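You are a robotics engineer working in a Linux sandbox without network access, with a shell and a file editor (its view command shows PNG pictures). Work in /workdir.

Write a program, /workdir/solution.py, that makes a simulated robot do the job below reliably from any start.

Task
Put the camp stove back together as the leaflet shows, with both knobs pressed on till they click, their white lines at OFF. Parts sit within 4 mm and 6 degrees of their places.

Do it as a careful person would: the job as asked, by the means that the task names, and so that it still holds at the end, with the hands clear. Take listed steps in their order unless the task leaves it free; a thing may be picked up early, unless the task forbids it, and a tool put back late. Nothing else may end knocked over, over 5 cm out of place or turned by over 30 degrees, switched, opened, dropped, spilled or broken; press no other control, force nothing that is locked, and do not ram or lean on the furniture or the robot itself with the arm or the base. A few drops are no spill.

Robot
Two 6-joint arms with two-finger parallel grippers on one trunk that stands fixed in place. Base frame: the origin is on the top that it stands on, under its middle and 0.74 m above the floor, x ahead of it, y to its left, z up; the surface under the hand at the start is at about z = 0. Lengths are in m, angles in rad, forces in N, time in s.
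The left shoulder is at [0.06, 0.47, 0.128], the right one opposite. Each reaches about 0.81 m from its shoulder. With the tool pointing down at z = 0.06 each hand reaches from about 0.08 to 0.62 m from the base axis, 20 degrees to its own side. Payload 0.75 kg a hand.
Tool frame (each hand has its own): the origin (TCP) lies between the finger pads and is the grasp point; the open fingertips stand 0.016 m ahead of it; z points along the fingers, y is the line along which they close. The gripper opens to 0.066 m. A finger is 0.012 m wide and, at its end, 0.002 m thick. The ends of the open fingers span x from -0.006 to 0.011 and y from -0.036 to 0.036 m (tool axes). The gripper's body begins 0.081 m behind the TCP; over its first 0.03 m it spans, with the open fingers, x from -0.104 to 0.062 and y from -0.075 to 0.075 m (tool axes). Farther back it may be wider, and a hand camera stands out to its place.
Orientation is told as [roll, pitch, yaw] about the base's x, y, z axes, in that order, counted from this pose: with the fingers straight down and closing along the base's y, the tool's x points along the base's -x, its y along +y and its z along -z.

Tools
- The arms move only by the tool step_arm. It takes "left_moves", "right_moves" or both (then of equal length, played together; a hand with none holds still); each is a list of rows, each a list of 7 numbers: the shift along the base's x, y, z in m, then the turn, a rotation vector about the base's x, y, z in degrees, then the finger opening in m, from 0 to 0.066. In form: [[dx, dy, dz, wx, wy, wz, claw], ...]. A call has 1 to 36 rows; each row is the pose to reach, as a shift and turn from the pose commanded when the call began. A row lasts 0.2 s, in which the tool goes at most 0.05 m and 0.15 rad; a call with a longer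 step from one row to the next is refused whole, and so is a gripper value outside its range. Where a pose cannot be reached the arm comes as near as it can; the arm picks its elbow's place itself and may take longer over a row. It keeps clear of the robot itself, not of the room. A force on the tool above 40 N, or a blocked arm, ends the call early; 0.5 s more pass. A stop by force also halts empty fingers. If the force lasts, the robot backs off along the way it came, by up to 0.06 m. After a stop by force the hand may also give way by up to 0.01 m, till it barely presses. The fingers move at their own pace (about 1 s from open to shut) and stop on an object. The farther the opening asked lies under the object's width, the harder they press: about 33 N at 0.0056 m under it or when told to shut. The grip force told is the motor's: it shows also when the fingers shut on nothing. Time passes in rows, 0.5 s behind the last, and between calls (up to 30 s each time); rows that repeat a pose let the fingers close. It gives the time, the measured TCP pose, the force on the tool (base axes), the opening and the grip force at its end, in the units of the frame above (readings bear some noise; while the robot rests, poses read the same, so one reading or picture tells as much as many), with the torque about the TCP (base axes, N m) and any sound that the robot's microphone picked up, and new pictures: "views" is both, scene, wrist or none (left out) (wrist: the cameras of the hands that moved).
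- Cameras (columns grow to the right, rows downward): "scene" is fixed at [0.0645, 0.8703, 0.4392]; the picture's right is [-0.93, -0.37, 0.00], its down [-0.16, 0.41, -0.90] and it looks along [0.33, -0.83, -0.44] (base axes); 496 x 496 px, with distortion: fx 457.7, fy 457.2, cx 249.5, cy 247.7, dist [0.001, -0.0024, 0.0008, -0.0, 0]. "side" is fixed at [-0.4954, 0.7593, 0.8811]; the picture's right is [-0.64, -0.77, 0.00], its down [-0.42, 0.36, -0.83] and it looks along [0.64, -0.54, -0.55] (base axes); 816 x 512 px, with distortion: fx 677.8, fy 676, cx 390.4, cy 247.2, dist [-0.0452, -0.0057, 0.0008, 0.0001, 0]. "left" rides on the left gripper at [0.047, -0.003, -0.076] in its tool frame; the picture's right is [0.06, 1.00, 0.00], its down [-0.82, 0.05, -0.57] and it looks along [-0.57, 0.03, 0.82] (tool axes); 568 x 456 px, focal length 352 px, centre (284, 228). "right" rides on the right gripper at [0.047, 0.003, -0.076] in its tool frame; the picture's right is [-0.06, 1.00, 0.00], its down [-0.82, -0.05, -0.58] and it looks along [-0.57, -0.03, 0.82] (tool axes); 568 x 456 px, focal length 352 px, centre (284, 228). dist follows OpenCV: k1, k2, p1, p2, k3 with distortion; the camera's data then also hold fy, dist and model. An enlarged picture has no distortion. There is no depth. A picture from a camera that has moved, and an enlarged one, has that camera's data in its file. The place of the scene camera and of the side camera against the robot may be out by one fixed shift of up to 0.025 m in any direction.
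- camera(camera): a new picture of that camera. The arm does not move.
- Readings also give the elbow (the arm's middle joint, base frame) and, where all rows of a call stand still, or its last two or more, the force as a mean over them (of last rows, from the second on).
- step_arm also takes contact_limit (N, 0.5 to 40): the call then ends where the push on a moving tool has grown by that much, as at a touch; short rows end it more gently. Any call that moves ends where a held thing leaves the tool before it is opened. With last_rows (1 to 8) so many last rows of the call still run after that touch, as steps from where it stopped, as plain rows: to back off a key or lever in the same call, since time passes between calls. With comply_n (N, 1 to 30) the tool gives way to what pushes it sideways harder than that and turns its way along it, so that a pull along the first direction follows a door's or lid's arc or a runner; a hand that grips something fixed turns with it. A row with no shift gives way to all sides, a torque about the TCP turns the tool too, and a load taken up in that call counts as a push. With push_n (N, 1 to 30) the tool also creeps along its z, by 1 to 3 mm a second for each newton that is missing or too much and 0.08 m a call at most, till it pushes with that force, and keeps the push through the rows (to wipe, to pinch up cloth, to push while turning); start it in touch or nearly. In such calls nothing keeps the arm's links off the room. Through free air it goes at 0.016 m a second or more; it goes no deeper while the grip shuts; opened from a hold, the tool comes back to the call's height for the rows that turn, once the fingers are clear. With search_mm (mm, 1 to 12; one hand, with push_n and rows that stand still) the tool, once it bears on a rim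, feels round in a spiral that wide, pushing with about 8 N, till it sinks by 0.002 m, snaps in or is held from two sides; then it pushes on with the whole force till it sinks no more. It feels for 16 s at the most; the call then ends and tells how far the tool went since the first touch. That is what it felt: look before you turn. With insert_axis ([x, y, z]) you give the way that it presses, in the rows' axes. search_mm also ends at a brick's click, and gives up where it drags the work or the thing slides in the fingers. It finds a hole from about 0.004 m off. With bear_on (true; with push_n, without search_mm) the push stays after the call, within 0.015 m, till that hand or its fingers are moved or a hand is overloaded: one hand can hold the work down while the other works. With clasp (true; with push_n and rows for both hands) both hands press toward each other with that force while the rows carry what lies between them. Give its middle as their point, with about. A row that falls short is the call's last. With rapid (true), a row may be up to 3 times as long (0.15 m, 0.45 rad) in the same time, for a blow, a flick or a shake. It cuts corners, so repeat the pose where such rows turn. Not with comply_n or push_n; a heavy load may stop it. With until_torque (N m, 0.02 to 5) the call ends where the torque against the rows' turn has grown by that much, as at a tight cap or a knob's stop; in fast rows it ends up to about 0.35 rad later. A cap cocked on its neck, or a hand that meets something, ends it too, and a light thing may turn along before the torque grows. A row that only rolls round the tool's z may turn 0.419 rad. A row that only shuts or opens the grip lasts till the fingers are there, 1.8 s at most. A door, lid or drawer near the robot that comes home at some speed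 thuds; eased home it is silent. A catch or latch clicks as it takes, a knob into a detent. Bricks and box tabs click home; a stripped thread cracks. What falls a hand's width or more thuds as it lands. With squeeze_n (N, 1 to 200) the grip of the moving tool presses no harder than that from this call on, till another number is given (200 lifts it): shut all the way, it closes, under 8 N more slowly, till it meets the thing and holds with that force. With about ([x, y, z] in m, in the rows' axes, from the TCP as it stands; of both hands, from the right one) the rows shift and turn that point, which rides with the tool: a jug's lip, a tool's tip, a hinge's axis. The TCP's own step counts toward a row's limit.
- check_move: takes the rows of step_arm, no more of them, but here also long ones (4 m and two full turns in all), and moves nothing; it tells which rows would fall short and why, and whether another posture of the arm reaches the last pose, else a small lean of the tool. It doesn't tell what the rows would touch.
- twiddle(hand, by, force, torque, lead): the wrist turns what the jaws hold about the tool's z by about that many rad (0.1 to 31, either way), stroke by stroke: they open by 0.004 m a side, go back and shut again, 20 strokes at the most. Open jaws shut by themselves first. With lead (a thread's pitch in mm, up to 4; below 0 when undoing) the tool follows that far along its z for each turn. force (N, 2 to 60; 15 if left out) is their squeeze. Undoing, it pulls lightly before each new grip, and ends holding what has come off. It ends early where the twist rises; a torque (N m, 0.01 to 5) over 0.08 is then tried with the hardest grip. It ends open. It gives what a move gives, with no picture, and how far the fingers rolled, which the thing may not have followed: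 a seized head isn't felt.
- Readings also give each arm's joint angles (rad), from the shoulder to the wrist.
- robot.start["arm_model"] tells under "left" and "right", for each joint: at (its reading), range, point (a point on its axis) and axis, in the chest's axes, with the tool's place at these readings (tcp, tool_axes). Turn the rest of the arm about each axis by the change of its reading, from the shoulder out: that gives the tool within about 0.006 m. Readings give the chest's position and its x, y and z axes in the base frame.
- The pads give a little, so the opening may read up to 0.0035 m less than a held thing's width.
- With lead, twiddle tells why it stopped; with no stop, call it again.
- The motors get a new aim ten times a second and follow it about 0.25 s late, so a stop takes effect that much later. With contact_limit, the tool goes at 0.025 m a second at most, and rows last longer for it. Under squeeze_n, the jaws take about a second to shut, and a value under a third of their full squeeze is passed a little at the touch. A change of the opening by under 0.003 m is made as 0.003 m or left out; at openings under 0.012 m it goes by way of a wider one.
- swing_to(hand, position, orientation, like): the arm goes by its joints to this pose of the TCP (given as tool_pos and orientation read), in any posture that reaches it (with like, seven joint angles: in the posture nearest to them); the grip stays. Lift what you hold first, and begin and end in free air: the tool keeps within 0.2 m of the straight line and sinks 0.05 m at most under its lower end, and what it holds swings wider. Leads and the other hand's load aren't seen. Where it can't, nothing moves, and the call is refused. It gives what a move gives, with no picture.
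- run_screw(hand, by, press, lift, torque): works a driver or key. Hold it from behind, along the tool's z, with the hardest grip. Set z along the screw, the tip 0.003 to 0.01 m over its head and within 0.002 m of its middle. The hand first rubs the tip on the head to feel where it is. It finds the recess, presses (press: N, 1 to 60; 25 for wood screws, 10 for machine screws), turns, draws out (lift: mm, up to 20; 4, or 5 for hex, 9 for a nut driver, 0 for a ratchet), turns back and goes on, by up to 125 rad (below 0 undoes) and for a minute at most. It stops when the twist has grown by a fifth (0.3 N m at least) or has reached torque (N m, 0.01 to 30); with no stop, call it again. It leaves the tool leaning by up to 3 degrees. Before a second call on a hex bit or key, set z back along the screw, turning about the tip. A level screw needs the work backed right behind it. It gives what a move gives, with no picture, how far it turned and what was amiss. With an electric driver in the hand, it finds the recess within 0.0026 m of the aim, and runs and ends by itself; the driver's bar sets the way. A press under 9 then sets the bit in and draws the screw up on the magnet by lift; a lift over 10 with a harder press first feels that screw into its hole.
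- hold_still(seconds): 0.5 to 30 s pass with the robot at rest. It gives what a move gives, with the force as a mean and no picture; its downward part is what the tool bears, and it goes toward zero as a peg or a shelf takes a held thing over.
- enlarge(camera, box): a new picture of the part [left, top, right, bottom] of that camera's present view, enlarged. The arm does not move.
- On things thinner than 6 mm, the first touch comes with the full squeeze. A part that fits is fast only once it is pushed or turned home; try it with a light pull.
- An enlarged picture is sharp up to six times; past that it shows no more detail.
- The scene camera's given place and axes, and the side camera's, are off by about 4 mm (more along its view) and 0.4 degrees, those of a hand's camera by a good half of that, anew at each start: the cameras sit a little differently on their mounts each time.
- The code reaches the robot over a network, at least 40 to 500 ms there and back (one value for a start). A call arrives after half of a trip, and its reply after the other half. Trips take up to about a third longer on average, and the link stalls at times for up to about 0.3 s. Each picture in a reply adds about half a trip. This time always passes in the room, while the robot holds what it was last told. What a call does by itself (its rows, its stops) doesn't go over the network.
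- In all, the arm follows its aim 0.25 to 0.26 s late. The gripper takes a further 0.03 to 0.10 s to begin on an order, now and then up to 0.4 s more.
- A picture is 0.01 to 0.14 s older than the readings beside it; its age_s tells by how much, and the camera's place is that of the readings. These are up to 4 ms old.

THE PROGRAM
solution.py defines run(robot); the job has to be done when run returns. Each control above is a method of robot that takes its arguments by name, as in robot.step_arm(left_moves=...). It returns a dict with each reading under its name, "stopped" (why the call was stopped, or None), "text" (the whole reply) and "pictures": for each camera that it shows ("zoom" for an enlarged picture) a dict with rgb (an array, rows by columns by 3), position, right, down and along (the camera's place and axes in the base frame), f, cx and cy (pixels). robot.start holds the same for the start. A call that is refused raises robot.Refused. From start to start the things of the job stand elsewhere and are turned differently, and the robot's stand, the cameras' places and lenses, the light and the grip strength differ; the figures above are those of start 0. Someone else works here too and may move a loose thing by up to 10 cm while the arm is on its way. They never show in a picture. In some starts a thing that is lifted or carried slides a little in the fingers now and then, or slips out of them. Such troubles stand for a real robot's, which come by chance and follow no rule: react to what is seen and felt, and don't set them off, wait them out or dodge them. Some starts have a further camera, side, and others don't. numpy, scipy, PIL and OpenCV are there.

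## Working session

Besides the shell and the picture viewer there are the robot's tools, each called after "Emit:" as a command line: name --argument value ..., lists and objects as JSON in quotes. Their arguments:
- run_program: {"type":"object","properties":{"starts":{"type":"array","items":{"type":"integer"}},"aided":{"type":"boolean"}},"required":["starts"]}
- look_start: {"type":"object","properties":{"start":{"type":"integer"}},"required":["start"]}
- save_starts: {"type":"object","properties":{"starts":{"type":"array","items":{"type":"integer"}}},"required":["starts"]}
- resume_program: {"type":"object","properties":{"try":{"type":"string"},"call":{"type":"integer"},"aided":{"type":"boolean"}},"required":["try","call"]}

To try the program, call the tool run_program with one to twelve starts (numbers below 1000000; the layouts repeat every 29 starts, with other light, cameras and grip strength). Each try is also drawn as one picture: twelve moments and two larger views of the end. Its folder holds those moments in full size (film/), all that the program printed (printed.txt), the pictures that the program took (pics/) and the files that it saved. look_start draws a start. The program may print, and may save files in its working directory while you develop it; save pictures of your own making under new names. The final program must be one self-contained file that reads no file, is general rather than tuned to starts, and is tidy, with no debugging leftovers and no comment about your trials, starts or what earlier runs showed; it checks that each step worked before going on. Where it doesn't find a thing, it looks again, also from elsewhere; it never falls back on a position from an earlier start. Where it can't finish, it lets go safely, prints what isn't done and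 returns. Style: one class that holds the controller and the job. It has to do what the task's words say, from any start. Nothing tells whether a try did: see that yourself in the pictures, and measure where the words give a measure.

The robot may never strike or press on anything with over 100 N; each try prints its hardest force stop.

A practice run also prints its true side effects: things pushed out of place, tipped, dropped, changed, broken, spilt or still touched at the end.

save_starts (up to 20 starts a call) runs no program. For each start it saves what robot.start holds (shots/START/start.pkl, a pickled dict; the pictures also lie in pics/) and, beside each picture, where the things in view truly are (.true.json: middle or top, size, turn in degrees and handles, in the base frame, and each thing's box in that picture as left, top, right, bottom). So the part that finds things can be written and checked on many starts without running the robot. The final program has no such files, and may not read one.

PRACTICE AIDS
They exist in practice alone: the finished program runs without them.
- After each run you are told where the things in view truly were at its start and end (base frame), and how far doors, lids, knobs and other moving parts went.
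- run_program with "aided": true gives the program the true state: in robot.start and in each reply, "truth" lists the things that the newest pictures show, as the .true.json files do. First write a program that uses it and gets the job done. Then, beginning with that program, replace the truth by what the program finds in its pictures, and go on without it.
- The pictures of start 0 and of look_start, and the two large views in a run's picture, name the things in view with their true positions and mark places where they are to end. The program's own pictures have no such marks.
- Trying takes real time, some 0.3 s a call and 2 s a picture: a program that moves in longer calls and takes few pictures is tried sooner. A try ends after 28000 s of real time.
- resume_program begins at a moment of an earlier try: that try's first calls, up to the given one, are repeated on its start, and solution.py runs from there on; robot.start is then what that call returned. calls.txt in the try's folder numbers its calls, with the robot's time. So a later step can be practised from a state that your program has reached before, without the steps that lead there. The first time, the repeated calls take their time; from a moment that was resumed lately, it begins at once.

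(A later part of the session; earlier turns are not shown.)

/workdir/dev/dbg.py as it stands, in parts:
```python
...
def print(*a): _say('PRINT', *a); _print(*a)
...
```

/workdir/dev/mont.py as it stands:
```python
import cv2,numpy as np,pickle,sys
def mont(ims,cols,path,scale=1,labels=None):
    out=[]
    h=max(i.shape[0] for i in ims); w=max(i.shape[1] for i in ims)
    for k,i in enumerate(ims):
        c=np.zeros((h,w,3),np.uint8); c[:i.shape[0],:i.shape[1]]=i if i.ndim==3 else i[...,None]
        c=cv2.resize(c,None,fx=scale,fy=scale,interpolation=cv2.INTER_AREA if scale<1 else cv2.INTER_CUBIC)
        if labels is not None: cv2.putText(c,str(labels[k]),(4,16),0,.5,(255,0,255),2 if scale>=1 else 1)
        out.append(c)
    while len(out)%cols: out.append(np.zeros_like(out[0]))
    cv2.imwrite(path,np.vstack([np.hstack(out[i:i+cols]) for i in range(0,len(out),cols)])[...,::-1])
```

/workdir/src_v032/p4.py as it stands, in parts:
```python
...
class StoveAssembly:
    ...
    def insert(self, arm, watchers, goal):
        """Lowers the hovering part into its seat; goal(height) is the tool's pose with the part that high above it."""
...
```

Emit:
run_program --starts '[2000,2001,2002,2003,2004,2005,2006,2007,2008,2009,2010,2011]'

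```text
start 2000: the program ran to its end; ended at 596 s after 482 calls; force stops 1, the hardest at 43 N; side effects: none; picture: runs/032_start2000/film.png
truly, at the start (base frame, m): steel drip ring middle [0.235, 0.35, 0.017], turned -49.0 degrees; grey burner base middle [0.215, 0.484, 0.018], turned -167.0 degrees; brass flame ring middle [0.325, 0.481, 0.019], turned -95.0 degrees; black burner disc middle [0.404, 0.474, 0.018], turned -95.0 degrees; black pan support middle [0.448, 0.34, 0.042], turned -95.0 degrees; green wind shield middle [0.563, 0.37, 0.056], turned -5.0 degrees; steel drip ring middle [0.264, -0.309, 0.017], turned -90.0 degrees; grey burner base middle [0.219, -0.444, 0.018], turned -90.0 degrees; brass flame ring middle [0.299, -0.444, 0.019], turned -90.0 degrees; black burner disc middle [0.533, -0.492, 0.008], turned -80.0 degrees; black pan support middle [0.434, -0.314, 0.042], turned -90.0 degrees; green wind shield middle [0.546, -0.354, 0.056], turned 0.0 degrees; red gas knob middle [0.515, 0.446, 0.021], turned 116.0 degrees; red gas knob middle [0.468, -0.49, 0.018], turned 96.0 degrees; green camp stove middle [0.324, 0.011, 0.048], turned -90.0 degrees; stove leaflet middle [0.583, 0.013, 0.133], turned -92.0 degrees
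truly, at the end (base frame, m): steel drip ring middle [0.351, 0.11, 0.069], turned -78.0 degrees; grey burner base middle [0.352, 0.11, 0.08], turned 136.0 degrees; brass flame ring middle [0.352, 0.109, 0.092], turned -148.0 degrees; black burner disc middle [0.351, 0.109, 0.102], turned 153.0 degrees; black pan support middle [0.352, 0.11, 0.094], turned -180.0 degrees; green wind shield middle [0.345, 0.205, 0.108], turned 90.0 degrees; steel drip ring middle [0.351, -0.087, 0.069], turned -75.0 degrees; grey burner base middle [0.351, -0.087, 0.08], turned -51.0 degrees; brass flame ring middle [0.352, -0.087, 0.092], turned -48.0 degrees; black burner disc middle [0.352, -0.088, 0.102], turned -79.0 degrees; black pan support middle [0.352, -0.088, 0.094], turned 0.0 degrees; green wind shield middle [0.344, -0.183, 0.108], turned -90.0 degrees; red gas knob middle [0.229, 0.109, 0.073], turned -90.0 degrees; red gas knob middle [0.229, -0.087, 0.073], turned -89.0 degrees; right stove parts board middle [0.373, -0.354, 0.017], turned -90.0 degrees; left stove parts board middle [0.392, 0.385, 0.017], turned -95.0 degrees
The stove is assembled.

start 2001: the program ran to its end; ended at 776 s after 478 calls; force stops 0; side effects: none; picture: runs/032_start2001/film.png
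truly, at the start (base frame, m): steel drip ring middle [0.281, 0.28, 0.017], turned 89.0 degrees; grey burner base middle [0.216, 0.382, 0.015], turned -101.0 degrees; brass flame ring middle [0.343, 0.409, 0.019], turned -91.0 degrees; black burner disc middle [0.423, 0.408, 0.018], turned -91.0 degrees; black pan support middle [0.476, 0.277, 0.042], turned -91.0 degrees; green wind shield middle [0.589, 0.315, 0.056], turned -1.0 degrees; steel drip ring middle [0.326, -0.354, 0.017], turned -93.0 degrees; grey burner base middle [0.104, -0.302, 0.01], turned -42.0 degrees; brass flame ring middle [0.229, -0.516, 0.013], turned 29.0 degrees; black burner disc middle [0.434, -0.495, 0.018], turned -93.0 degrees; black pan support middle [0.496, -0.368, 0.042], turned -93.0 degrees; green wind shield middle [0.605, -0.414, 0.056], turned -3.0 degrees; red gas knob middle [0.541, 0.41, 0.021], turned -177.0 degrees; red gas knob middle [0.532, -0.528, 0.021], turned -106.0 degrees; green camp stove middle [0.374, -0.039, 0.048], turned -90.0 degrees; left stove parts board middle [0.417, 0.318, 0.017], turned -91.0 degrees
truly, at the end (base frame, m): steel drip ring middle [0.403, 0.059, 0.069], turned 72.0 degrees; grey burner base middle [0.402, 0.059, 0.08], turned -67.0 degrees; brass flame ring middle [0.402, 0.059, 0.092], turned -125.0 degrees; black burner disc middle [0.402, 0.059, 0.102], turned -72.0 degrees; black pan support middle [0.402, 0.06, 0.094], turned -180.0 degrees; green wind shield middle [0.394, 0.155, 0.108], turned 90.0 degrees; steel drip ring middle [0.401, -0.136, 0.069], turned -79.0 degrees; grey burner base middle [0.402, -0.137, 0.08], turned -65.0 degrees; brass flame ring middle [0.402, -0.138, 0.092], turned 66.0 degrees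; black burner disc middle [0.402, -0.138, 0.102], turned -109.0 degrees; black pan support middle [0.401, -0.138, 0.094], turned -90.0 degrees; green wind shield middle [0.393, -0.233, 0.108], turned -90.0 degrees; red gas knob middle [0.279, 0.059, 0.073], turned -90.0 degrees; red gas knob middle [0.279, -0.137, 0.073], turned -90.0 degrees; left stove parts board middle [0.419, 0.317, 0.017], turned -91.0 degrees; right stove parts board middle [0.437, -0.405, 0.017], turned -93.0 degrees
The stove is assembled.

start 2002: the program ran to its end; ended at 730 s after 477 calls; force stops 0; side effects: none; picture: runs/032_start2002/film.png
truly, at the start (base frame, m): steel drip ring middle [0.314, 0.29, 0.017], turned -89.0 degrees; grey burner base middle [0.158, 0.328, 0.01], turned -146.0 degrees; brass flame ring middle [0.346, 0.426, 0.019], turned -89.0 degrees; black burner disc middle [0.426, 0.428, 0.018], turned -89.0 degrees; black pan support middle [0.484, 0.299, 0.042], turned -89.0 degrees; green wind shield middle [0.595, 0.341, 0.056], turned 1.0 degrees; steel drip ring middle [0.33, -0.353, 0.017], turned -91.0 degrees; grey burner base middle [0.225, -0.467, 0.014], turned 125.0 degrees; brass flame ring middle [0.363, -0.489, 0.019], turned -91.0 degrees; black burner disc middle [0.443, -0.489, 0.018], turned -91.0 degrees; black pan support middle [0.5, -0.36, 0.042], turned -91.0 degrees; green wind shield middle [0.611, -0.401, 0.056], turned -1.0 degrees; red gas knob middle [0.523, 0.415, 0.021], turned 66.0 degrees; red gas knob middle [0.523, -0.49, 0.021], turned -91.0 degrees; green camp stove middle [0.374, -0.039, 0.048], turned -90.0 degrees; left stove parts board middle [0.423, 0.338, 0.017], turned -89.0 degrees
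truly, at the end (base frame, m): steel drip ring middle [0.402, 0.06, 0.069], turned -113.0 degrees; grey burner base middle [0.403, 0.059, 0.08], turned -140.0 degrees; brass flame ring middle [0.402, 0.059, 0.092], turned -120.0 degrees; black burner disc middle [0.402, 0.06, 0.102], turned -68.0 degrees; black pan support middle [0.401, 0.06, 0.094], turned -180.0 degrees; green wind shield middle [0.394, 0.154, 0.108], turned 90.0 degrees; steel drip ring middle [0.401, -0.137, 0.069], turned -72.0 degrees; grey burner base middle [0.402, -0.137, 0.08], turned 163.0 degrees; brass flame ring middle [0.401, -0.137, 0.092], turned -43.0 degrees; black burner disc middle [0.401, -0.137, 0.102], turned 30.0 degrees; black pan support middle [0.402, -0.138, 0.094], turned -90.0 degrees; green wind shield middle [0.393, -0.232, 0.108], turned -90.0 degrees; red gas knob middle [0.279, 0.059, 0.073], turned -90.0 degrees; red gas knob middle [0.279, -0.137, 0.073], turned -90.0 degrees; left stove parts board middle [0.427, 0.337, 0.017], turned -89.0 degrees; right stove parts board middle [0.442, -0.4, 0.017], turned -91.0 degrees
The stove is assembled.

start 2003: the program ran to its end; ended at 582 s after 429 calls; force stops 0; side effects: none; picture: runs/032_start2003/film.png
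truly, at the start (base frame, m): steel drip ring middle [0.314, 0.281, 0.017], turned -90.0 degrees; grey burner base middle [0.159, 0.355, 0.01], turned 100.0 degrees; brass flame ring middle [0.284, 0.39, 0.017], turned 25.0 degrees; black burner disc middle [0.386, 0.423, 0.017], turned 171.0 degrees; black pan support middle [0.484, 0.286, 0.042], turned -90.0 degrees; green wind shield middle [0.596, 0.326, 0.056], turned 0.0 degrees; steel drip ring middle [0.314, -0.359, 0.017], turned -90.0 degrees; grey burner base middle [0.121, -0.284, 0.01], turned 85.0 degrees; brass flame ring middle [0.349, -0.494, 0.019], turned -90.0 degrees; black burner disc middle [0.59, -0.542, 0.008], turned 94.0 degrees; black pan support middle [0.484, -0.364, 0.042], turned -90.0 degrees; green wind shield middle [0.596, -0.404, 0.056], turned 0.0 degrees; red gas knob middle [0.509, 0.416, 0.021], turned -90.0 degrees; red gas knob middle [0.501, -0.512, 0.021], turned -180.0 degrees; green camp stove middle [0.374, -0.039, 0.048], turned -90.0 degrees; left stove parts board middle [0.424, 0.326, 0.017], turned -90.0 degrees
truly, at the end (base frame, m): steel drip ring middle [0.402, 0.059, 0.069], turned -104.0 degrees; grey burner base middle [0.402, 0.059, 0.08], turned -169.0 degrees; brass flame ring middle [0.401, 0.059, 0.092], turned -3.0 degrees; black burner disc middle [0.401, 0.059, 0.102], turned 142.0 degrees; black pan support middle [0.402, 0.06, 0.094], turned 180.0 degrees; green wind shield middle [0.395, 0.155, 0.108], turned 90.0 degrees; steel drip ring middle [0.401, -0.137, 0.069], turned -57.0 degrees; grey burner base middle [0.403, -0.137, 0.08], turned 55.0 degrees; brass flame ring middle [0.403, -0.137, 0.092], turned -42.0 degrees; black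 burner disc middle [0.404, -0.137, 0.102], turned 80.0 degrees; black pan support middle [0.402, -0.138, 0.094], turned -90.0 degrees; green wind shield middle [0.395, -0.233, 0.108], turned -90.0 degrees; red gas knob middle [0.279, 0.059, 0.073], turned -90.0 degrees; red gas knob middle [0.279, -0.137, 0.073], turned -90.0 degrees; left stove parts board middle [0.423, 0.326, 0.017], turned -90.0 degrees; right stove parts board middle [0.437, -0.407, 0.017], turned -90.0 degrees
The stove is assembled.

start 2004: the program ran to its end; ended at 737 s after 475 calls; force stops 0; side effects: none; picture: runs/032_start2004/film.png
truly, at the start (base frame, m): steel drip ring middle [0.259, 0.319, 0.017], turned 167.0 degrees; grey burner base middle [0.251, 0.446, 0.018], turned -47.0 degrees; brass flame ring middle [0.324, 0.475, 0.019], turned -82.0 degrees; black burner disc middle [0.403, 0.485, 0.018], turned -82.0 degrees; black pan support middle [0.474, 0.363, 0.042], turned -82.0 degrees; green wind shield middle [0.58, 0.418, 0.056], turned 8.0 degrees; steel drip ring middle [0.336, -0.315, 0.017], turned -87.0 degrees; grey burner base middle [0.176, -0.238, 0.01], turned 20.0 degrees; brass flame ring middle [0.331, -0.462, 0.017], turned 49.0 degrees; black burner disc middle [0.458, -0.444, 0.018], turned -87.0 degrees; black pan support middle [0.506, -0.311, 0.042], turned -87.0 degrees; green wind shield middle [0.62, -0.346, 0.056], turned 3.0 degrees; red gas knob middle [0.474, 0.476, 0.021], turned 171.0 degrees; red gas knob middle [0.558, -0.454, 0.021], turned 118.0 degrees; green camp stove middle [0.374, 0.011, 0.048], turned -90.0 degrees; left stove parts board middle [0.41, 0.395, 0.017], turned -82.0 degrees
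truly, at the end (base frame, m): steel drip ring middle [0.402, 0.11, 0.069], turned 147.0 degrees; grey burner base middle [0.402, 0.11, 0.08], turned -90.0 degrees; brass flame ring middle [0.401, 0.109, 0.092], turned -129.0 degrees; black burner disc middle [0.401, 0.11, 0.102], turned -66.0 degrees; black pan support middle [0.402, 0.108, 0.094], turned -180.0 degrees; green wind shield middle [0.394, 0.204, 0.108], turned 90.0 degrees; steel drip ring middle [0.402, -0.086, 0.069], turned -58.0 degrees; grey burner base middle [0.402, -0.087, 0.08], turned -1.0 degrees; brass flame ring middle [0.402, -0.087, 0.092], turned 88.0 degrees; black burner disc middle [0.401, -0.088, 0.102], turned -111.0 degrees; black pan support middle [0.401, -0.088, 0.094], turned 0.0 degrees; green wind shield middle [0.394, -0.183, 0.108], turned -90.0 degrees; red gas knob middle [0.279, 0.109, 0.073], turned -89.0 degrees; red gas knob middle [0.279, -0.087, 0.073], turned -89.0 degrees; left stove parts board middle [0.41, 0.395, 0.017], turned -82.0 degrees; right stove parts board middle [0.451, -0.354, 0.017], turned -87.0 degrees
The stove is assembled.

start 2005: the program ran to its end; ended at 590 s after 502 calls; force stops 0; side effects: none; picture: runs/032_start2005/film.png
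truly, at the start (base frame, m): steel drip ring middle [0.33, 0.352, 0.017], turned -38.0 degrees; grey burner base middle [0.212, 0.485, 0.01], turned -30.0 degrees; brass flame ring middle [0.309, 0.482, 0.017], turned 177.0 degrees; black burner disc middle [0.438, 0.485, 0.018], turned -82.0 degrees; black pan support middle [0.511, 0.364, 0.042], turned -82.0 degrees; green wind shield middle [0.616, 0.42, 0.056], turned 8.0 degrees; steel drip ring middle [0.307, -0.287, 0.017], turned 89.0 degrees; grey burner base middle [0.22, -0.407, 0.014], turned -130.0 degrees; brass flame ring middle [0.349, -0.451, 0.019], turned -92.0 degrees; black burner disc middle [0.429, -0.454, 0.018], turned -92.0 degrees; black pan support middle [0.49, -0.327, 0.042], turned -92.0 degrees; green wind shield middle [0.6, -0.371, 0.056], turned -2.0 degrees; red gas knob middle [0.517, 0.471, 0.021], turned -86.0 degrees; red gas knob middle [0.557, -0.437, 0.021], turned 49.0 degrees; green camp stove middle [0.374, 0.011, 0.048], turned -90.0 degrees; stove leaflet middle [0.627, 0.011, 0.133], turned -89.0 degrees
truly, at the end (base frame, m): steel drip ring middle [0.401, 0.11, 0.069], turned -70.0 degrees; grey burner base middle [0.401, 0.11, 0.08], turned -64.0 degrees; brass flame ring middle [0.401, 0.11, 0.092], turned 128.0 degrees; black burner disc middle [0.4, 0.11, 0.102], turned -68.0 degrees; black pan support middle [0.403, 0.109, 0.094], turned 180.0 degrees; green wind shield middle [0.394, 0.205, 0.108], turned 90.0 degrees; steel drip ring middle [0.402, -0.088, 0.069], turned 101.0 degrees; grey burner base middle [0.402, -0.087, 0.08], turned -174.0 degrees; brass flame ring middle [0.402, -0.087, 0.092], turned -48.0 degrees; black burner disc middle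 [0.402, -0.087, 0.102], turned -115.0 degrees; black pan support middle [0.401, -0.087, 0.094], turned 0.0 degrees; green wind shield middle [0.395, -0.183, 0.108], turned -90.0 degrees; red gas knob middle [0.279, 0.109, 0.073], turned -91.0 degrees; red gas knob middle [0.279, -0.087, 0.073], turned -89.0 degrees; right stove parts board middle [0.43, -0.364, 0.017], turned -93.0 degrees; left stove parts board middle [0.448, 0.395, 0.017], turned -82.0 degrees
Setback with the right burner base: it is not where it was
Setback with the left burner disc: it slipped out of the fingers
The stove is assembled.

start 2006: the program ran to its end; ended at 628 s after 499 calls; force stops 0; side effects: none; picture: runs/032_start2006/film.png
truly, at the start (base frame, m): steel drip ring middle [0.338, 0.263, 0.017], turned 14.0 degrees; grey burner base middle [0.257, 0.397, 0.018], turned -143.0 degrees; brass flame ring middle [0.367, 0.413, 0.019], turned -88.0 degrees; black burner disc middle [0.446, 0.415, 0.018], turned -88.0 degrees; black pan support middle [0.505, 0.286, 0.042], turned -88.0 degrees; green wind shield middle [0.616, 0.329, 0.056], turned 2.0 degrees; steel drip ring middle [0.329, -0.359, 0.017], turned -89.0 degrees; grey burner base middle [0.242, -0.476, 0.015], turned -60.0 degrees; brass flame ring middle [0.366, -0.493, 0.019], turned -89.0 degrees; black burner disc middle [0.446, -0.492, 0.018], turned -89.0 degrees; black pan support middle [0.499, -0.361, 0.042], turned -89.0 degrees; green wind shield middle [0.612, -0.399, 0.056], turned 1.0 degrees; red gas knob middle [0.554, 0.438, 0.021], turned -130.0 degrees; red gas knob middle [0.519, -0.537, 0.018], turned 86.0 degrees; green camp stove middle [0.374, -0.039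, 0.048], turned -90.0 degrees; left stove parts board middle [0.444, 0.325, 0.017], turned -88.0 degrees
truly, at the end (base frame, m): steel drip ring middle [0.402, 0.059, 0.069], turned -12.0 degrees; grey burner base middle [0.402, 0.06, 0.08], turned -164.0 degrees; brass flame ring middle [0.402, 0.059, 0.092], turned -118.0 degrees; black burner disc middle [0.402, 0.059, 0.102], turned -74.0 degrees; black pan support middle [0.402, 0.06, 0.094], turned 180.0 degrees; green wind shield middle [0.394, 0.155, 0.108], turned 90.0 degrees; steel drip ring middle [0.402, -0.136, 0.069], turned -55.0 degrees; grey burner base middle [0.402, -0.137, 0.08], turned -5.0 degrees; brass flame ring middle [0.401, -0.136, 0.092], turned -31.0 degrees; black burner disc middle [0.401, -0.136, 0.102], turned -110.0 degrees; black pan support middle [0.403, -0.136, 0.094], turned -90.0 degrees; green wind shield middle [0.394, -0.233, 0.108], turned -90.0 degrees; red gas knob middle [0.28, 0.059, 0.073], turned -90.0 degrees; red gas knob middle [0.279, -0.137, 0.073], turned -90.0 degrees; right stove parts board middle [0.446, -0.401, 0.017], turned -89.0 degrees; left stove parts board middle [0.447, 0.325, 0.017], turned -88.0 degrees
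Setback with the left knob: it is not where it was
The stove is assembled.

start 2007: the program ran to its end; ended at 602 s after 462 calls; force stops 0; side effects: none; picture: runs/032_start2007/film.png
truly, at the start (base frame, m): steel drip ring middle [0.325, 0.329, 0.017], turned -87.0 degrees; grey burner base middle [0.162, 0.375, 0.01], turned 87.0 degrees; brass flame ring middle [0.354, 0.465, 0.019], turned -87.0 degrees; black burner disc middle [0.434, 0.469, 0.018], turned -87.0 degrees; black pan support middle [0.494, 0.342, 0.042], turned -87.0 degrees; green wind shield middle [0.605, 0.387, 0.056], turned 3.0 degrees; steel drip ring middle [0.324, -0.307, 0.017], turned 83.0 degrees; grey burner base middle [0.189, -0.21, 0.01], turned 141.0 degrees; brass flame ring middle [0.274, -0.471, 0.017], turned -74.0 degrees; black burner disc middle [0.44, -0.49, 0.012], turned -105.0 degrees; black pan support middle [0.484, -0.314, 0.042], turned -90.0 degrees; green wind shield middle [0.596, -0.354, 0.056], turned 0.0 degrees; red gas knob middle [0.514, 0.473, 0.021], turned -87.0 degrees; red gas knob middle [0.55, -0.465, 0.021], turned 149.0 degrees; green camp stove middle [0.374, 0.011, 0.048], turned -90.0 degrees; stove leaflet middle [0.635, 0.009, 0.133], turned -88.0 degrees
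truly, at the end (base frame, m): steel drip ring middle [0.401, 0.109, 0.069], turned -122.0 degrees; grey burner base middle [0.401, 0.109, 0.08], turned 55.0 degrees; brass flame ring middle [0.401, 0.11, 0.092], turned -135.0 degrees; black burner disc middle [0.402, 0.109, 0.102], turned -71.0 degrees; black pan support middle [0.401, 0.11, 0.094], turned 180.0 degrees; green wind shield middle [0.395, 0.205, 0.108], turned 90.0 degrees; steel drip ring middle [0.401, -0.086, 0.069], turned 109.0 degrees; grey burner base middle [0.402, -0.087, 0.08], turned 139.0 degrees; brass flame ring middle [0.402, -0.087, 0.092], turned -33.0 degrees; black burner disc middle [0.402, -0.087, 0.102], turned 153.0 degrees; black pan support middle [0.402, -0.087, 0.094], turned 0.0 degrees; green wind shield middle [0.393, -0.183, 0.108], turned -90.0 degrees; red gas knob middle [0.279, 0.109, 0.073], turned -90.0 degrees; red gas knob middle [0.279, -0.087, 0.073], turned -89.0 degrees; right stove parts board middle [0.431, -0.353, 0.017], turned -90.0 degrees; left stove parts board middle [0.435, 0.379, 0.017], turned -88.0 degrees
The stove is assembled.

start 2008: the program ran to its end; ended at 665 s after 460 calls; force stops 0; side effects: none; picture: runs/032_start2008/film.png
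truly, at the start (base frame, m): steel drip ring middle [0.281, 0.268, 0.017], turned 4.0 degrees; grey burner base middle [0.138, 0.323, 0.01], turned -54.0 degrees; brass flame ring middle [0.321, 0.421, 0.019], turned -87.0 degrees; black burner disc middle [0.401, 0.425, 0.018], turned -87.0 degrees; black pan support middle [0.462, 0.298, 0.042], turned -87.0 degrees; green wind shield middle [0.572, 0.344, 0.056], turned 3.0 degrees; steel drip ring middle [0.271, -0.41, 0.017], turned -87.0 degrees; grey burner base middle [0.097, -0.265, 0.01], turned -18.0 degrees; brass flame ring middle [0.273, -0.517, 0.017], turned 111.0 degrees; black burner disc middle [0.393, -0.538, 0.018], turned -87.0 degrees; black pan support middle [0.441, -0.405, 0.042], turned -87.0 degrees; green wind shield middle [0.555, -0.438, 0.056], turned 3.0 degrees; red gas knob middle [0.485, 0.411, 0.021], turned 74.0 degrees; red gas knob middle [0.496, -0.526, 0.021], turned 132.0 degrees; green camp stove middle [0.324, -0.039, 0.048], turned -90.0 degrees; stove leaflet middle [0.578, -0.03, 0.133], turned -91.0 degrees
truly, at the end (base frame, m): steel drip ring middle [0.352, 0.058, 0.069], turned -11.0 degrees; grey burner base middle [0.352, 0.059, 0.08], turned -52.0 degrees; brass flame ring middle [0.352, 0.058, 0.092], turned -135.0 degrees; black burner disc middle [0.353, 0.058, 0.102], turned -74.0 degrees; black pan support middle [0.352, 0.06, 0.094], turned 180.0 degrees; green wind shield middle [0.343, 0.155, 0.108], turned 90.0 degrees; steel drip ring middle [0.352, -0.137, 0.069], turned -62.0 degrees; grey burner base middle [0.352, -0.137, 0.08], turned -27.0 degrees; brass flame ring middle [0.352, -0.137, 0.092], turned 174.0 degrees; black burner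 disc middle [0.353, -0.138, 0.102], turned -109.0 degrees; black pan support middle [0.352, -0.136, 0.094], turned 0.0 degrees; green wind shield middle [0.344, -0.231, 0.108], turned 90.0 degrees; red gas knob middle [0.229, 0.059, 0.073], turned -90.0 degrees; red gas knob middle [0.229, -0.137, 0.073], turned -89.0 degrees; left stove parts board middle [0.401, 0.335, 0.017], turned -87.0 degrees; right stove parts board middle [0.383, -0.448, 0.017], turned -87.0 degrees
The stove is assembled.

start 2009: the program ran to its end; ended at 554 s after 458 calls; force stops 0; side effects: none; picture: runs/032_start2009/film.png
truly, at the start (base frame, m): steel drip ring middle [0.287, 0.349, 0.017], turned -113.0 degrees; grey burner base middle [0.226, 0.492, 0.018], turned -54.0 degrees; brass flame ring middle [0.337, 0.474, 0.019], turned -86.0 degrees; black burner disc middle [0.417, 0.48, 0.018], turned -86.0 degrees; black pan support middle [0.482, 0.354, 0.042], turned -86.0 degrees; green wind shield middle [0.591, 0.403, 0.056], turned 4.0 degrees; steel drip ring middle [0.314, -0.309, 0.017], turned -90.0 degrees; grey burner base middle [0.171, -0.262, 0.01], turned 61.0 degrees; brass flame ring middle [0.239, -0.483, 0.014], turned 165.0 degrees; black burner disc middle [0.429, -0.444, 0.018], turned -90.0 degrees; black pan support middle [0.484, -0.314, 0.042], turned -90.0 degrees; green wind shield middle [0.596, -0.354, 0.056], turned 0.0 degrees; red gas knob middle [0.497, 0.486, 0.021], turned -86.0 degrees; red gas knob middle [0.549, -0.467, 0.021], turned -40.0 degrees; green camp stove middle [0.374, 0.011, 0.048], turned -90.0 degrees; stove leaflet middle [0.64, 0.011, 0.133], turned -90.0 degrees
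truly, at the end (base frame, m): steel drip ring middle [0.402, 0.108, 0.069], turned -145.0 degrees; grey burner base middle [0.402, 0.109, 0.08], turned -111.0 degrees; brass flame ring middle [0.401, 0.109, 0.092], turned -137.0 degrees; black burner disc middle [0.401, 0.109, 0.102], turned -76.0 degrees; black pan support middle [0.401, 0.11, 0.094], turned 180.0 degrees; green wind shield middle [0.393, 0.205, 0.108], turned 90.0 degrees; steel drip ring middle [0.402, -0.088, 0.069], turned -79.0 degrees; grey burner base middle [0.401, -0.087, 0.08], turned 4.0 degrees; brass flame ring middle [0.401, -0.087, 0.092], turned -109.0 degrees; black burner disc middle [0.4, -0.087, 0.102], turned -104.0 degrees; black pan support middle [0.401, -0.087, 0.094], turned 0.0 degrees; green wind shield middle [0.394, -0.183, 0.108], turned -90.0 degrees; red gas knob middle [0.279, 0.109, 0.073], turned -90.0 degrees; red gas knob middle [0.279, -0.087, 0.073], turned -90.0 degrees; right stove parts board middle [0.424, -0.354, 0.017], turned -90.0 degrees; left stove parts board middle [0.419, 0.39, 0.017], turned -86.0 degrees
The stove is assembled.

start 2010: the program ran to its end; ended at 549 s after 447 calls; force stops 0; side effects: none; picture: runs/032_start2010/film.png
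truly, at the start (base frame, m): steel drip ring middle [0.29, 0.282, 0.017], turned 168.0 degrees; grey burner base middle [0.208, 0.437, 0.015], turned -13.0 degrees; brass flame ring middle [0.336, 0.412, 0.019], turned -89.0 degrees; black burner disc middle [0.416, 0.413, 0.018], turned -89.0 degrees; black pan support middle [0.473, 0.284, 0.042], turned -89.0 degrees; green wind shield middle [0.584, 0.326, 0.056], turned 1.0 degrees; steel drip ring middle [0.327, -0.376, 0.017], turned -87.0 degrees; grey burner base middle [0.222, -0.381, 0.01], turned 83.0 degrees; brass flame ring middle [0.369, -0.509, 0.019], turned -87.0 degrees; black burner disc middle [0.449, -0.505, 0.018], turned -87.0 degrees; black pan support middle [0.497, -0.373, 0.042], turned -87.0 degrees; green wind shield middle [0.611, -0.407, 0.056], turned 3.0 degrees; red gas knob middle [0.518, 0.398, 0.021], turned 38.0 degrees; red gas knob middle [0.567, -0.542, 0.018], turned 53.0 degrees; green camp stove middle [0.374, -0.039, 0.048], turned -90.0 degrees; left stove parts board middle [0.412, 0.323, 0.017], turned -89.0 degrees
truly, at the end (base frame, m): steel drip ring middle [0.401, 0.059, 0.069], turned 146.0 degrees; grey burner base middle [0.402, 0.06, 0.08], turned -129.0 degrees; brass flame ring middle [0.401, 0.059, 0.092], turned -116.0 degrees; black burner disc middle [0.4, 0.059, 0.102], turned -62.0 degrees; black pan support middle [0.403, 0.06, 0.094], turned -180.0 degrees; green wind shield middle [0.394, 0.156, 0.108], turned 90.0 degrees; steel drip ring middle [0.403, -0.138, 0.069], turned -79.0 degrees; grey burner base middle [0.402, -0.138, 0.08], turned 111.0 degrees; brass flame ring middle [0.402, -0.137, 0.092], turned -31.0 degrees; black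 burner disc middle [0.402, -0.137, 0.102], turned 34.0 degrees; black pan support middle [0.401, -0.138, 0.094], turned -90.0 degrees; green wind shield middle [0.393, -0.234, 0.108], turned -90.0 degrees; red gas knob middle [0.279, 0.059, 0.073], turned -90.0 degrees; red gas knob middle [0.279, -0.137, 0.073], turned -90.0 degrees; left stove parts board middle [0.416, 0.323, 0.017], turned -89.0 degrees; right stove parts board middle [0.44, -0.415, 0.017], turned -87.0 degrees
The stove is assembled.

start 2011: the program ran to its end; ended at 548 s after 453 calls; force stops 0; side effects: none; picture: runs/032_start2011/film.png
truly, at the start (base frame, m): steel drip ring middle [0.314, 0.281, 0.017], turned -90.0 degrees; grey burner base middle [0.184, 0.332, 0.01], turned 171.0 degrees; brass flame ring middle [0.349, 0.416, 0.019], turned -90.0 degrees; black burner disc middle [0.429, 0.416, 0.018], turned -90.0 degrees; black pan support middle [0.484, 0.286, 0.042], turned -90.0 degrees; green wind shield middle [0.596, 0.326, 0.056], turned 0.0 degrees; steel drip ring middle [0.314, -0.359, 0.017], turned -90.0 degrees; grey burner base middle [0.215, -0.465, 0.014], turned 114.0 degrees; brass flame ring middle [0.349, -0.494, 0.019], turned -90.0 degrees; black burner disc middle [0.429, -0.494, 0.018], turned -90.0 degrees; black pan support middle [0.497, -0.363, 0.042], turned 170.0 degrees; green wind shield middle [0.596, -0.404, 0.056], turned 0.0 degrees; red gas knob middle [0.552, 0.426, 0.021], turned -61.0 degrees; red gas knob middle [0.55, -0.527, 0.021], turned -81.0 degrees; green camp stove middle [0.374, -0.039, 0.048], turned -90.0 degrees; left stove parts board middle [0.424, 0.326, 0.017], turned -90.0 degrees
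truly, at the end (base frame, m): steel drip ring middle [0.401, 0.06, 0.069], turned -100.0 degrees; grey burner base middle [0.402, 0.06, 0.08], turned -179.0 degrees; brass flame ring middle [0.403, 0.06, 0.092], turned -127.0 degrees; black burner disc middle [0.403, 0.061, 0.102], turned -82.0 degrees; black pan support middle [0.401, 0.06, 0.094], turned -180.0 degrees; green wind shield middle [0.395, 0.155, 0.108], turned 90.0 degrees; steel drip ring middle [0.401, -0.137, 0.069], turned -72.0 degrees; grey burner base middle [0.402, -0.137, 0.08], turned 107.0 degrees; brass flame ring middle [0.401, -0.137, 0.092], turned -42.0 degrees; black burner disc middle [0.401, -0.136, 0.102], turned -91.0 degrees; black pan support middle [0.401, -0.136, 0.094], turned -180.0 degrees; green wind shield middle [0.393, -0.234, 0.108], turned -90.0 degrees; red gas knob middle [0.279, 0.059, 0.073], turned -90.0 degrees; red gas knob middle [0.279, -0.137, 0.073], turned -90.0 degrees; left stove parts board middle [0.423, 0.326, 0.017], turned -90.0 degrees; right stove parts board middle [0.427, -0.404, 0.017], turned -90.0 degrees
The stove is assembled.
```

```bash
cd /workdir && grep -n -i "SHIELD" src/p2.py src/p3.py | head -30; grep -n -i -E "stop|force" runs/032_start2000/calls.txt | head; cat runs/032_start2000/printed.txt; ls runs/032_start2008 runs/032_start2008/film
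```

```text
src/p2.py:34:SHIELD = [hull([(i * (73 + 12 * np.cos(a)), j * 1.5, 47.5 + k * (35.5 + 12 * np.sin(a)))
src/p3.py:139:ON_SHIELD = [(x, 0, z) for x in (-76, -50, -25, 0, 25, 50, 76) for z in (40, 84)]
src/p3.py:140:OFF_SHIELD = [(x, 0, 106) for x in (-70, -35, 0, 35, 70)] + [(x, 0, z) for x in (-95, 95) for z in (40, 84)]
src/p3.py:164:    kind('wind shield', SHIELD, SLOT, seat=0, entry=35, turns=2, headings=range(0, 180, 6),
src/p3.py:166:         traits={'green': even(ON_SHIELD, 1) + even(OFF_SHIELD, -1)}),
src/p3.py:178:    standing = (4, 1.5, 4) if part.shape is SHIELD else (1.5, 1.5, 4)
src/p3.py:192:    if part.shape is SHIELD:
The stove is assembled.
runs/032_start2008:
calls.txt
film
film.png
pics
printed.txt
solution.py

runs/032_start2008/film:
00_0s.png
01_28s.png
02_64s.png
03_87s.png
04_125s.png
05_157s.png
06_221s.png
07_274s.png
08_381s.png
09_471s.png
10_617s.png
11_665s.png
```

View /workdir/runs/032_start2008/film.png

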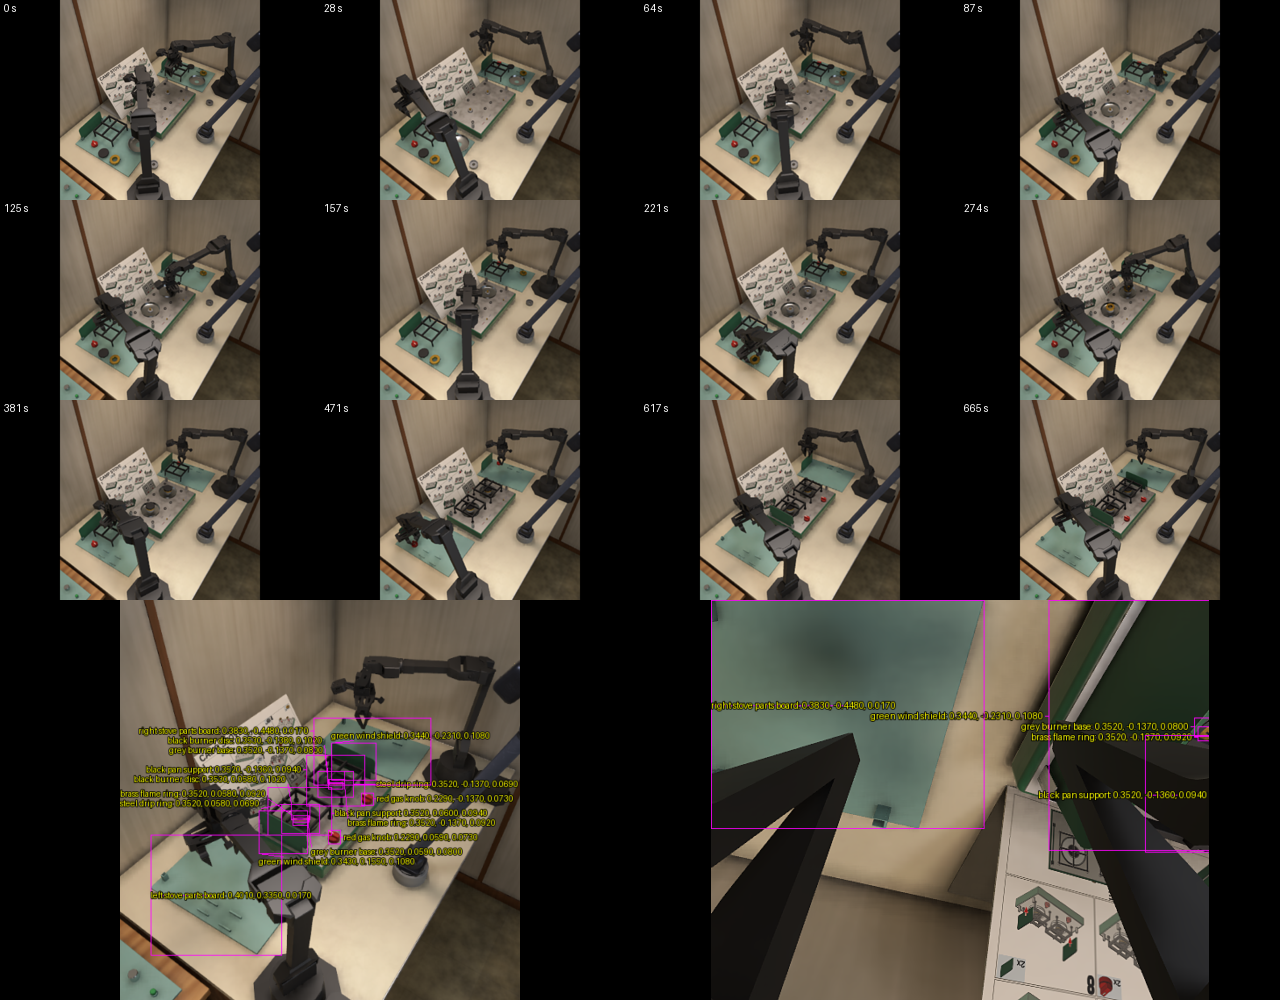

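```bash
cd /workdir && sed -n 30,40p src/p2.py; sed -n 160,168p src/p3.py; head -c 1200 runs/032_start2000/calls.txt; echo; cat dev/calls.py; ls runs/032_start2008/pics | tail -14
```

```text
KNOB = [lathe([(0, 13), (17.9, 13), (17.9, 0), (0, 0)], cue='red'),
        hull([(i * x, j * y, z) for i, j in CORNERS for x, y, z in ((16.7, 5.6, 12), (16.7, 5.6, 22), (14.7, 3.6, 25))],
             'red', False),
        block((1.75, 16), (-1.75, 1.75), (24.8, 25.2), 'white')]
SHIELD = [hull([(i * (73 + 12 * np.cos(a)), j * 1.5, 47.5 + k * (35.5 + 12 * np.sin(a)))
                for i, j in CORNERS for k in SIDES for a in np.linspace(0, np.pi / 2, 5)], 'green', False)]

PAD = np.array([3, 0, 13]) * MM  # where the fingertips bear on what they hold
BLADE = [(8, 0, 16), (-1.7, 0, 16), (8, 2.5, 16), (-1.7, 2.5, 16),
         (21.6, 6.7, -50), (-25.7, 6.7, -50), (24.6, 20.7, -50), (-25.7, 20.7, -50)]

    kind('knob', KNOB, SPINDLE, seat=0, entry=12, turns=1, small=True, hover=60,
         grips=[grip((0, 0, 17), 11.2, 28, a) for a in (0, 180)]
         + [grip((0, 0, 8), 35.8, 52, a, firm=False) for a in range(0, 360, 30)],
         traits={'red': circle(13, 13, 0.7, 12) + circle(5, 13, 0.3, 6) + circle(30, 13, -1)}),
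    kind('wind shield', SHIELD, SLOT, seat=0, entry=35, turns=2, headings=range(0, 180, 6),
         grips=[grip((0, 0, 77), 3, 28)],
         traits={'green': even(ON_SHIELD, 1) + even(OFF_SHIELD, -1)}),
]
PAN_SUPPORT = next(part for part in PARTS if part.shape is SUPPORT)
1 1.7 s step_arm
2 2.5 s step_arm
3 5.5 s step_arm
4 6.2 s step_arm
5 8.6 s step_arm
6 9.3 s step_arm
7 11.9 s step_arm
8 12.7 s step_arm
9 14.6 s step_arm
10 15.4 s step_arm
11 17.4 s step_arm
12 18.1 s step_arm
13 20.2 s step_arm
14 20.9 s step_arm
15 22.5 s step_arm
16 23.3 s step_arm
17 29.5 s step_arm
18 30.3 s step_arm
19 32.6 s step_arm
20 33.4 s step_arm
21 34.3 s step_arm
22 35.3 s step_arm
23 36.0 s step_arm
24 36.8 s step_arm
25 37.8 s step_arm
26 39.0 s step_arm
27 42.4 s step_arm
28 43.2 s step_arm
29 44.1 s step_arm
30 44.9 s step_arm
31 45.7 s step_arm
32 46.7 s step_arm
33 47.4 s step_arm
34 48.2 s step_arm
35 49.0 s step_arm
36 49.8 s step_arm
37 50.5 s step_arm
38 51.3 s step_arm
39 52.5 s step_arm
40 53.6 s step_arm
41 55.1 s step_arm
42 55.9 s step_arm
43 57.9 s step_arm
44 60.1 s step_arm
45 60.9 s step_arm
46 63.2 s step_arm
47 63.9 s step_arm
48 64.8 s step_arm
49 65.6 s step_arm
50 66.4 s step_arm
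51 67.1 s step_arm
52 67.9 s step_arm
53 68.7 s step_arm
54 69.9 s step_arm
55 71.0 s step_arm
56 74.5 s step_arm
57 75.3 s step_arm
58 76.2 s step_arm
59 77.0 s step_arm
60 77.9 s step_arm
61 78.6 s step_arm
62 79.5 s step_arm
63 80.3 s step_arm
64 81.1 s step_arm
"""calls.py RUN A B: commanded and measured motion per call"""
import sys,pickle,numpy as np
np.set_printoptions(suppress=True,linewidth=220,precision=1)
L=pickle.load(open(f'/workdir/runs/{sys.argv[1]}/log.pkl','rb'))
for i in range(int(sys.argv[2]),min(int(sys.argv[3])+1,len(L))):
    n,k,r=L[i]
    for h in('left','right'):
        if h+'_moves' in k and 'refused' not in r:
            m=np.array(k[h+'_moves']); p=np.array(r[h+'_tool_pos'])*1000; p0=np.array(next(x[2] for x in L[i-1::-1] if 'refused' not in x[2])[h+'_tool_pos'])*1000
            print(i,h[0],'n%d'%len(m),'cmd',m[-1,:3]*1000,m[-1,3:6],'o%.0f'%(m[-1,6]*1000),'moved',p-p0,'at',p,'F',np.array(r[h+'_contact_force']),'w%.1f'%(r[h+'_gripper_width']*1000),{a:b for a,b in k.items() if 'moves' not in a and b!='none'} or '',r.get('heard',''))
491_right.json
491_right.png
497_left.json
497_left.png
497_right.json
497_right.png
504_left.json
504_left.png
504_right.json
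504_right.png
508_left.json
508_left.png
508_right.json
508_right.png
```

```bash
cd /workdir && python - <<'E'
import re
L=[l.split() for l in open('runs/032_start2000/calls.txt')]
t=[float(l[1]) for l in L]
for i in range(1,len(L)):
    if t[i]-t[i-1]>5.5 or len(L[i])>4: print(L[i], round(t[i]-t[i-1],1))
E
ls runs/032_start2000/pics | grep png | tr '\n' ' ' | tail -c 900; echo; cat dev/mpf.py
```

```text
['17', '29.5', 's', 'step_arm'] 6.2
['192', '230.6', 's', 'step_arm'] 5.7
['373', '456.7', 's', 'step_arm'] 6.8
['384', '482.8', 's', 'step_arm'] 18.0
['385', '490.3', 's', 'step_arm'] 7.5
ght.png 207_right.png 211_right.png 215_left.png 217_left.png 225_left.png 227_left.png 232_left.png 236_left.png 240_right.png 242_right.png 252_right.png 258_right.png 262_right.png 267_right.png 270_left.png 272_left.png 281_left.png 288_left.png 296_left.png 300_left.png 303_right.png 305_right.png 313_right.png 318_right.png 324_right.png 329_right.png 332_left.png 335_left.png 353_left.png 355_left.png 358_left.png 367_left.png 373_left.png 381_left.png 384_right.png 387_right.png 405_right.png 408_right.png 410_right.png 418_right.png 424_right.png 435_right.png 438_left.png 441_left.png 460_left.png 460_right.png 467_left.png 467_right.png 472_left.png 472_right.png 479_left.png 479_right.png 484_left.png 484_right.png 488_right.png 491_right.png 502_left.png 502_right.png 508_left.png 508_right.png 514_left.png 514_right.png 525_left.png 525_right.png 529_left.png 529_right.png 
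"""mpf.py SCALE run name,name,... -> /tmp/a.png (from pics/)"""
import sys,cv2,numpy as np
sys.path.insert(0,'/workdir/dev')
from mont import mont
scale=float(sys.argv[1]); run=sys.argv[2]; names=sys.argv[3].split(',')
ims=[cv2.imread(f'/workdir/runs/{run}/pics/{n}.png')[...,::-1].copy() for n in names]
ims=[(255*(i/255)**.8).astype(np.uint8) for i in ims]
mont(ims,min(len(ims),int(1750/(568*scale))),'/tmp/a.png',scale,names)
```

```bash
cd /workdir && python dev/mpf.py 0.8 032_start2008 491_left,497_left,504_left,508_left,508_right,491_right
```

```text
(no output)
```

View /tmp/a.png

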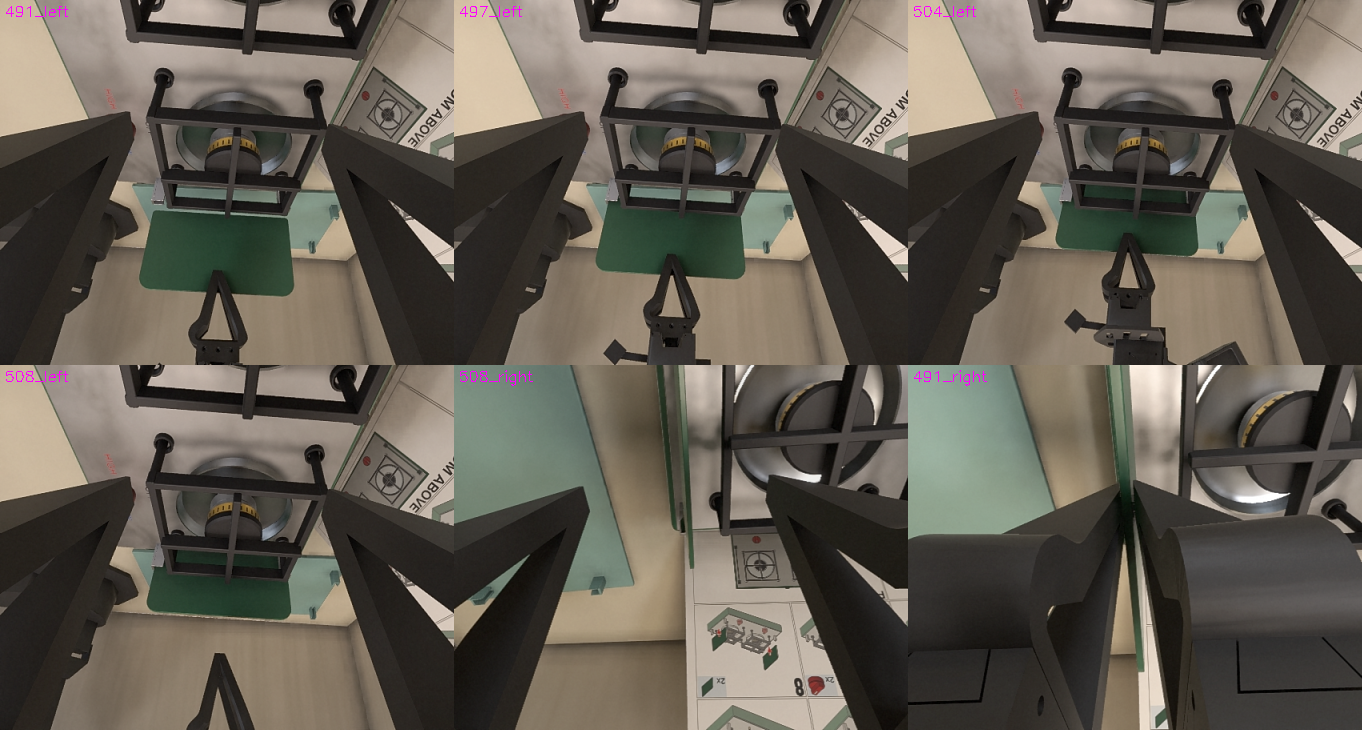

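```bash
cd /workdir && ls runs/032_start2009/pics | grep png | tail -12 | tr '\n' ' '; sed -n 325,392p runs/032_start2000/calls.txt | awk '{printf "%s:%s ",$1,$2}'; cat runs/032_start2000/pics/373_left.json | head -c 600; python dev/mpf.py 0.8 032_start2000 353_left,355_left,358_left,367_left,373_left,381_left
```

```text
464_right.png 467_right.png 478_left.png 478_right.png 484_left.png 484_right.png 492_left.png 492_right.png 499_left.png 499_right.png 503_left.png 503_right.png 325:386.9 326:387.7 327:388.6 328:389.4 329:390.1 330:390.9 331:391.7 332:392.5 333:393.3 334:394.1 335:397.2 336:398.1 337:399.3 338:400.3 339:401.1 340:406.4 341:408.3 342:409.0 343:413.5 344:414.6 345:415.5 346:416.6 347:417.3 348:418.1 349:418.9 350:419.7 351:420.8 352:422.0 353:427.3 354:428.1 355:428.9 356:429.6 357:430.4 358:431.4 359:432.6 360:433.6 361:435.4 362:436.2 363:441.3 364:442.1 365:443.5 366:444.3 367:445.3 368:446.1 369:446.8 370:447.6 371:448.8 372:449.9 373:456.7 374:457.4 375:458.5 376:459.3 377:460.1 378:460.8 379:461.6 380:462.4 381:463.3 382:464.0 383:464.8 384:482.8 385:490.3 386:491.2 387:492.4 388:493.9 389:494.7 390:497.5 391:499.1 392:499.8 {"position": [0.2872, 0.115, 0.1814], "right": [0.102, -0.9931, 0.0576], "down": [-0.652, -0.023, 0.7579], "along": [-0.7514, -0.1149, -0.6498], "f": 352.3, "cx": 284.0, "cy": 228.0, "age_s": 0.05}
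```

View /tmp/a.png

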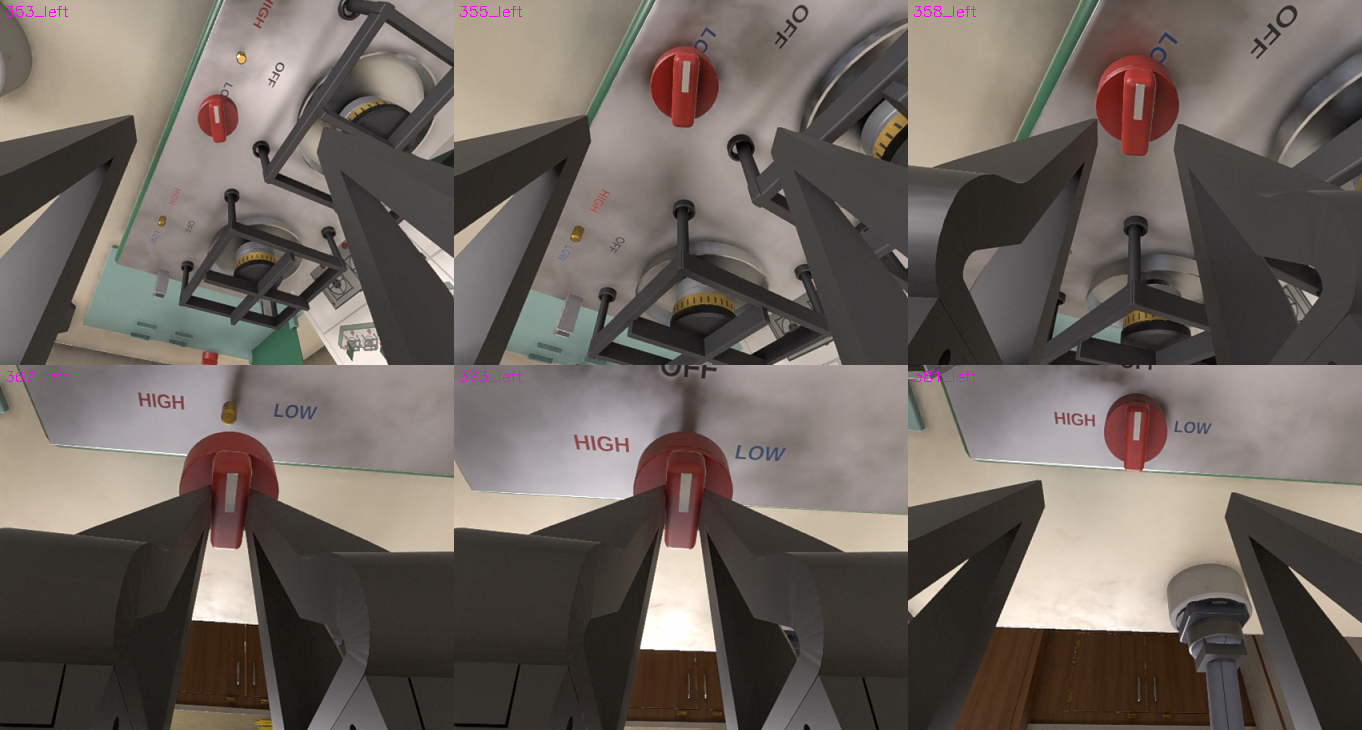

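```bash
cd /workdir && mkdir -p /tmp/r/pics && python - <<'E'
import sys,cv2,numpy as np
sys.path.insert(0,'/workdir/dev')
from mont import mont
N=[('032_start2000',n) for n in '410_right,418_right,424_right,435_right'.split(',')]+[('032_start2009','484_left'),('032_start2009','503_left')]
ims=[cv2.imread(f'/workdir/runs/{r}/pics/{n}.png')[...,::-1].copy() for r,n in N]
ims=[(255*(i/255)**.8).astype(np.uint8) for i in ims]
mont(ims,3,'/tmp/a.png',0.8,[r[-4:]+' '+n for r,n in N])
E
```

```text
(no output)
```

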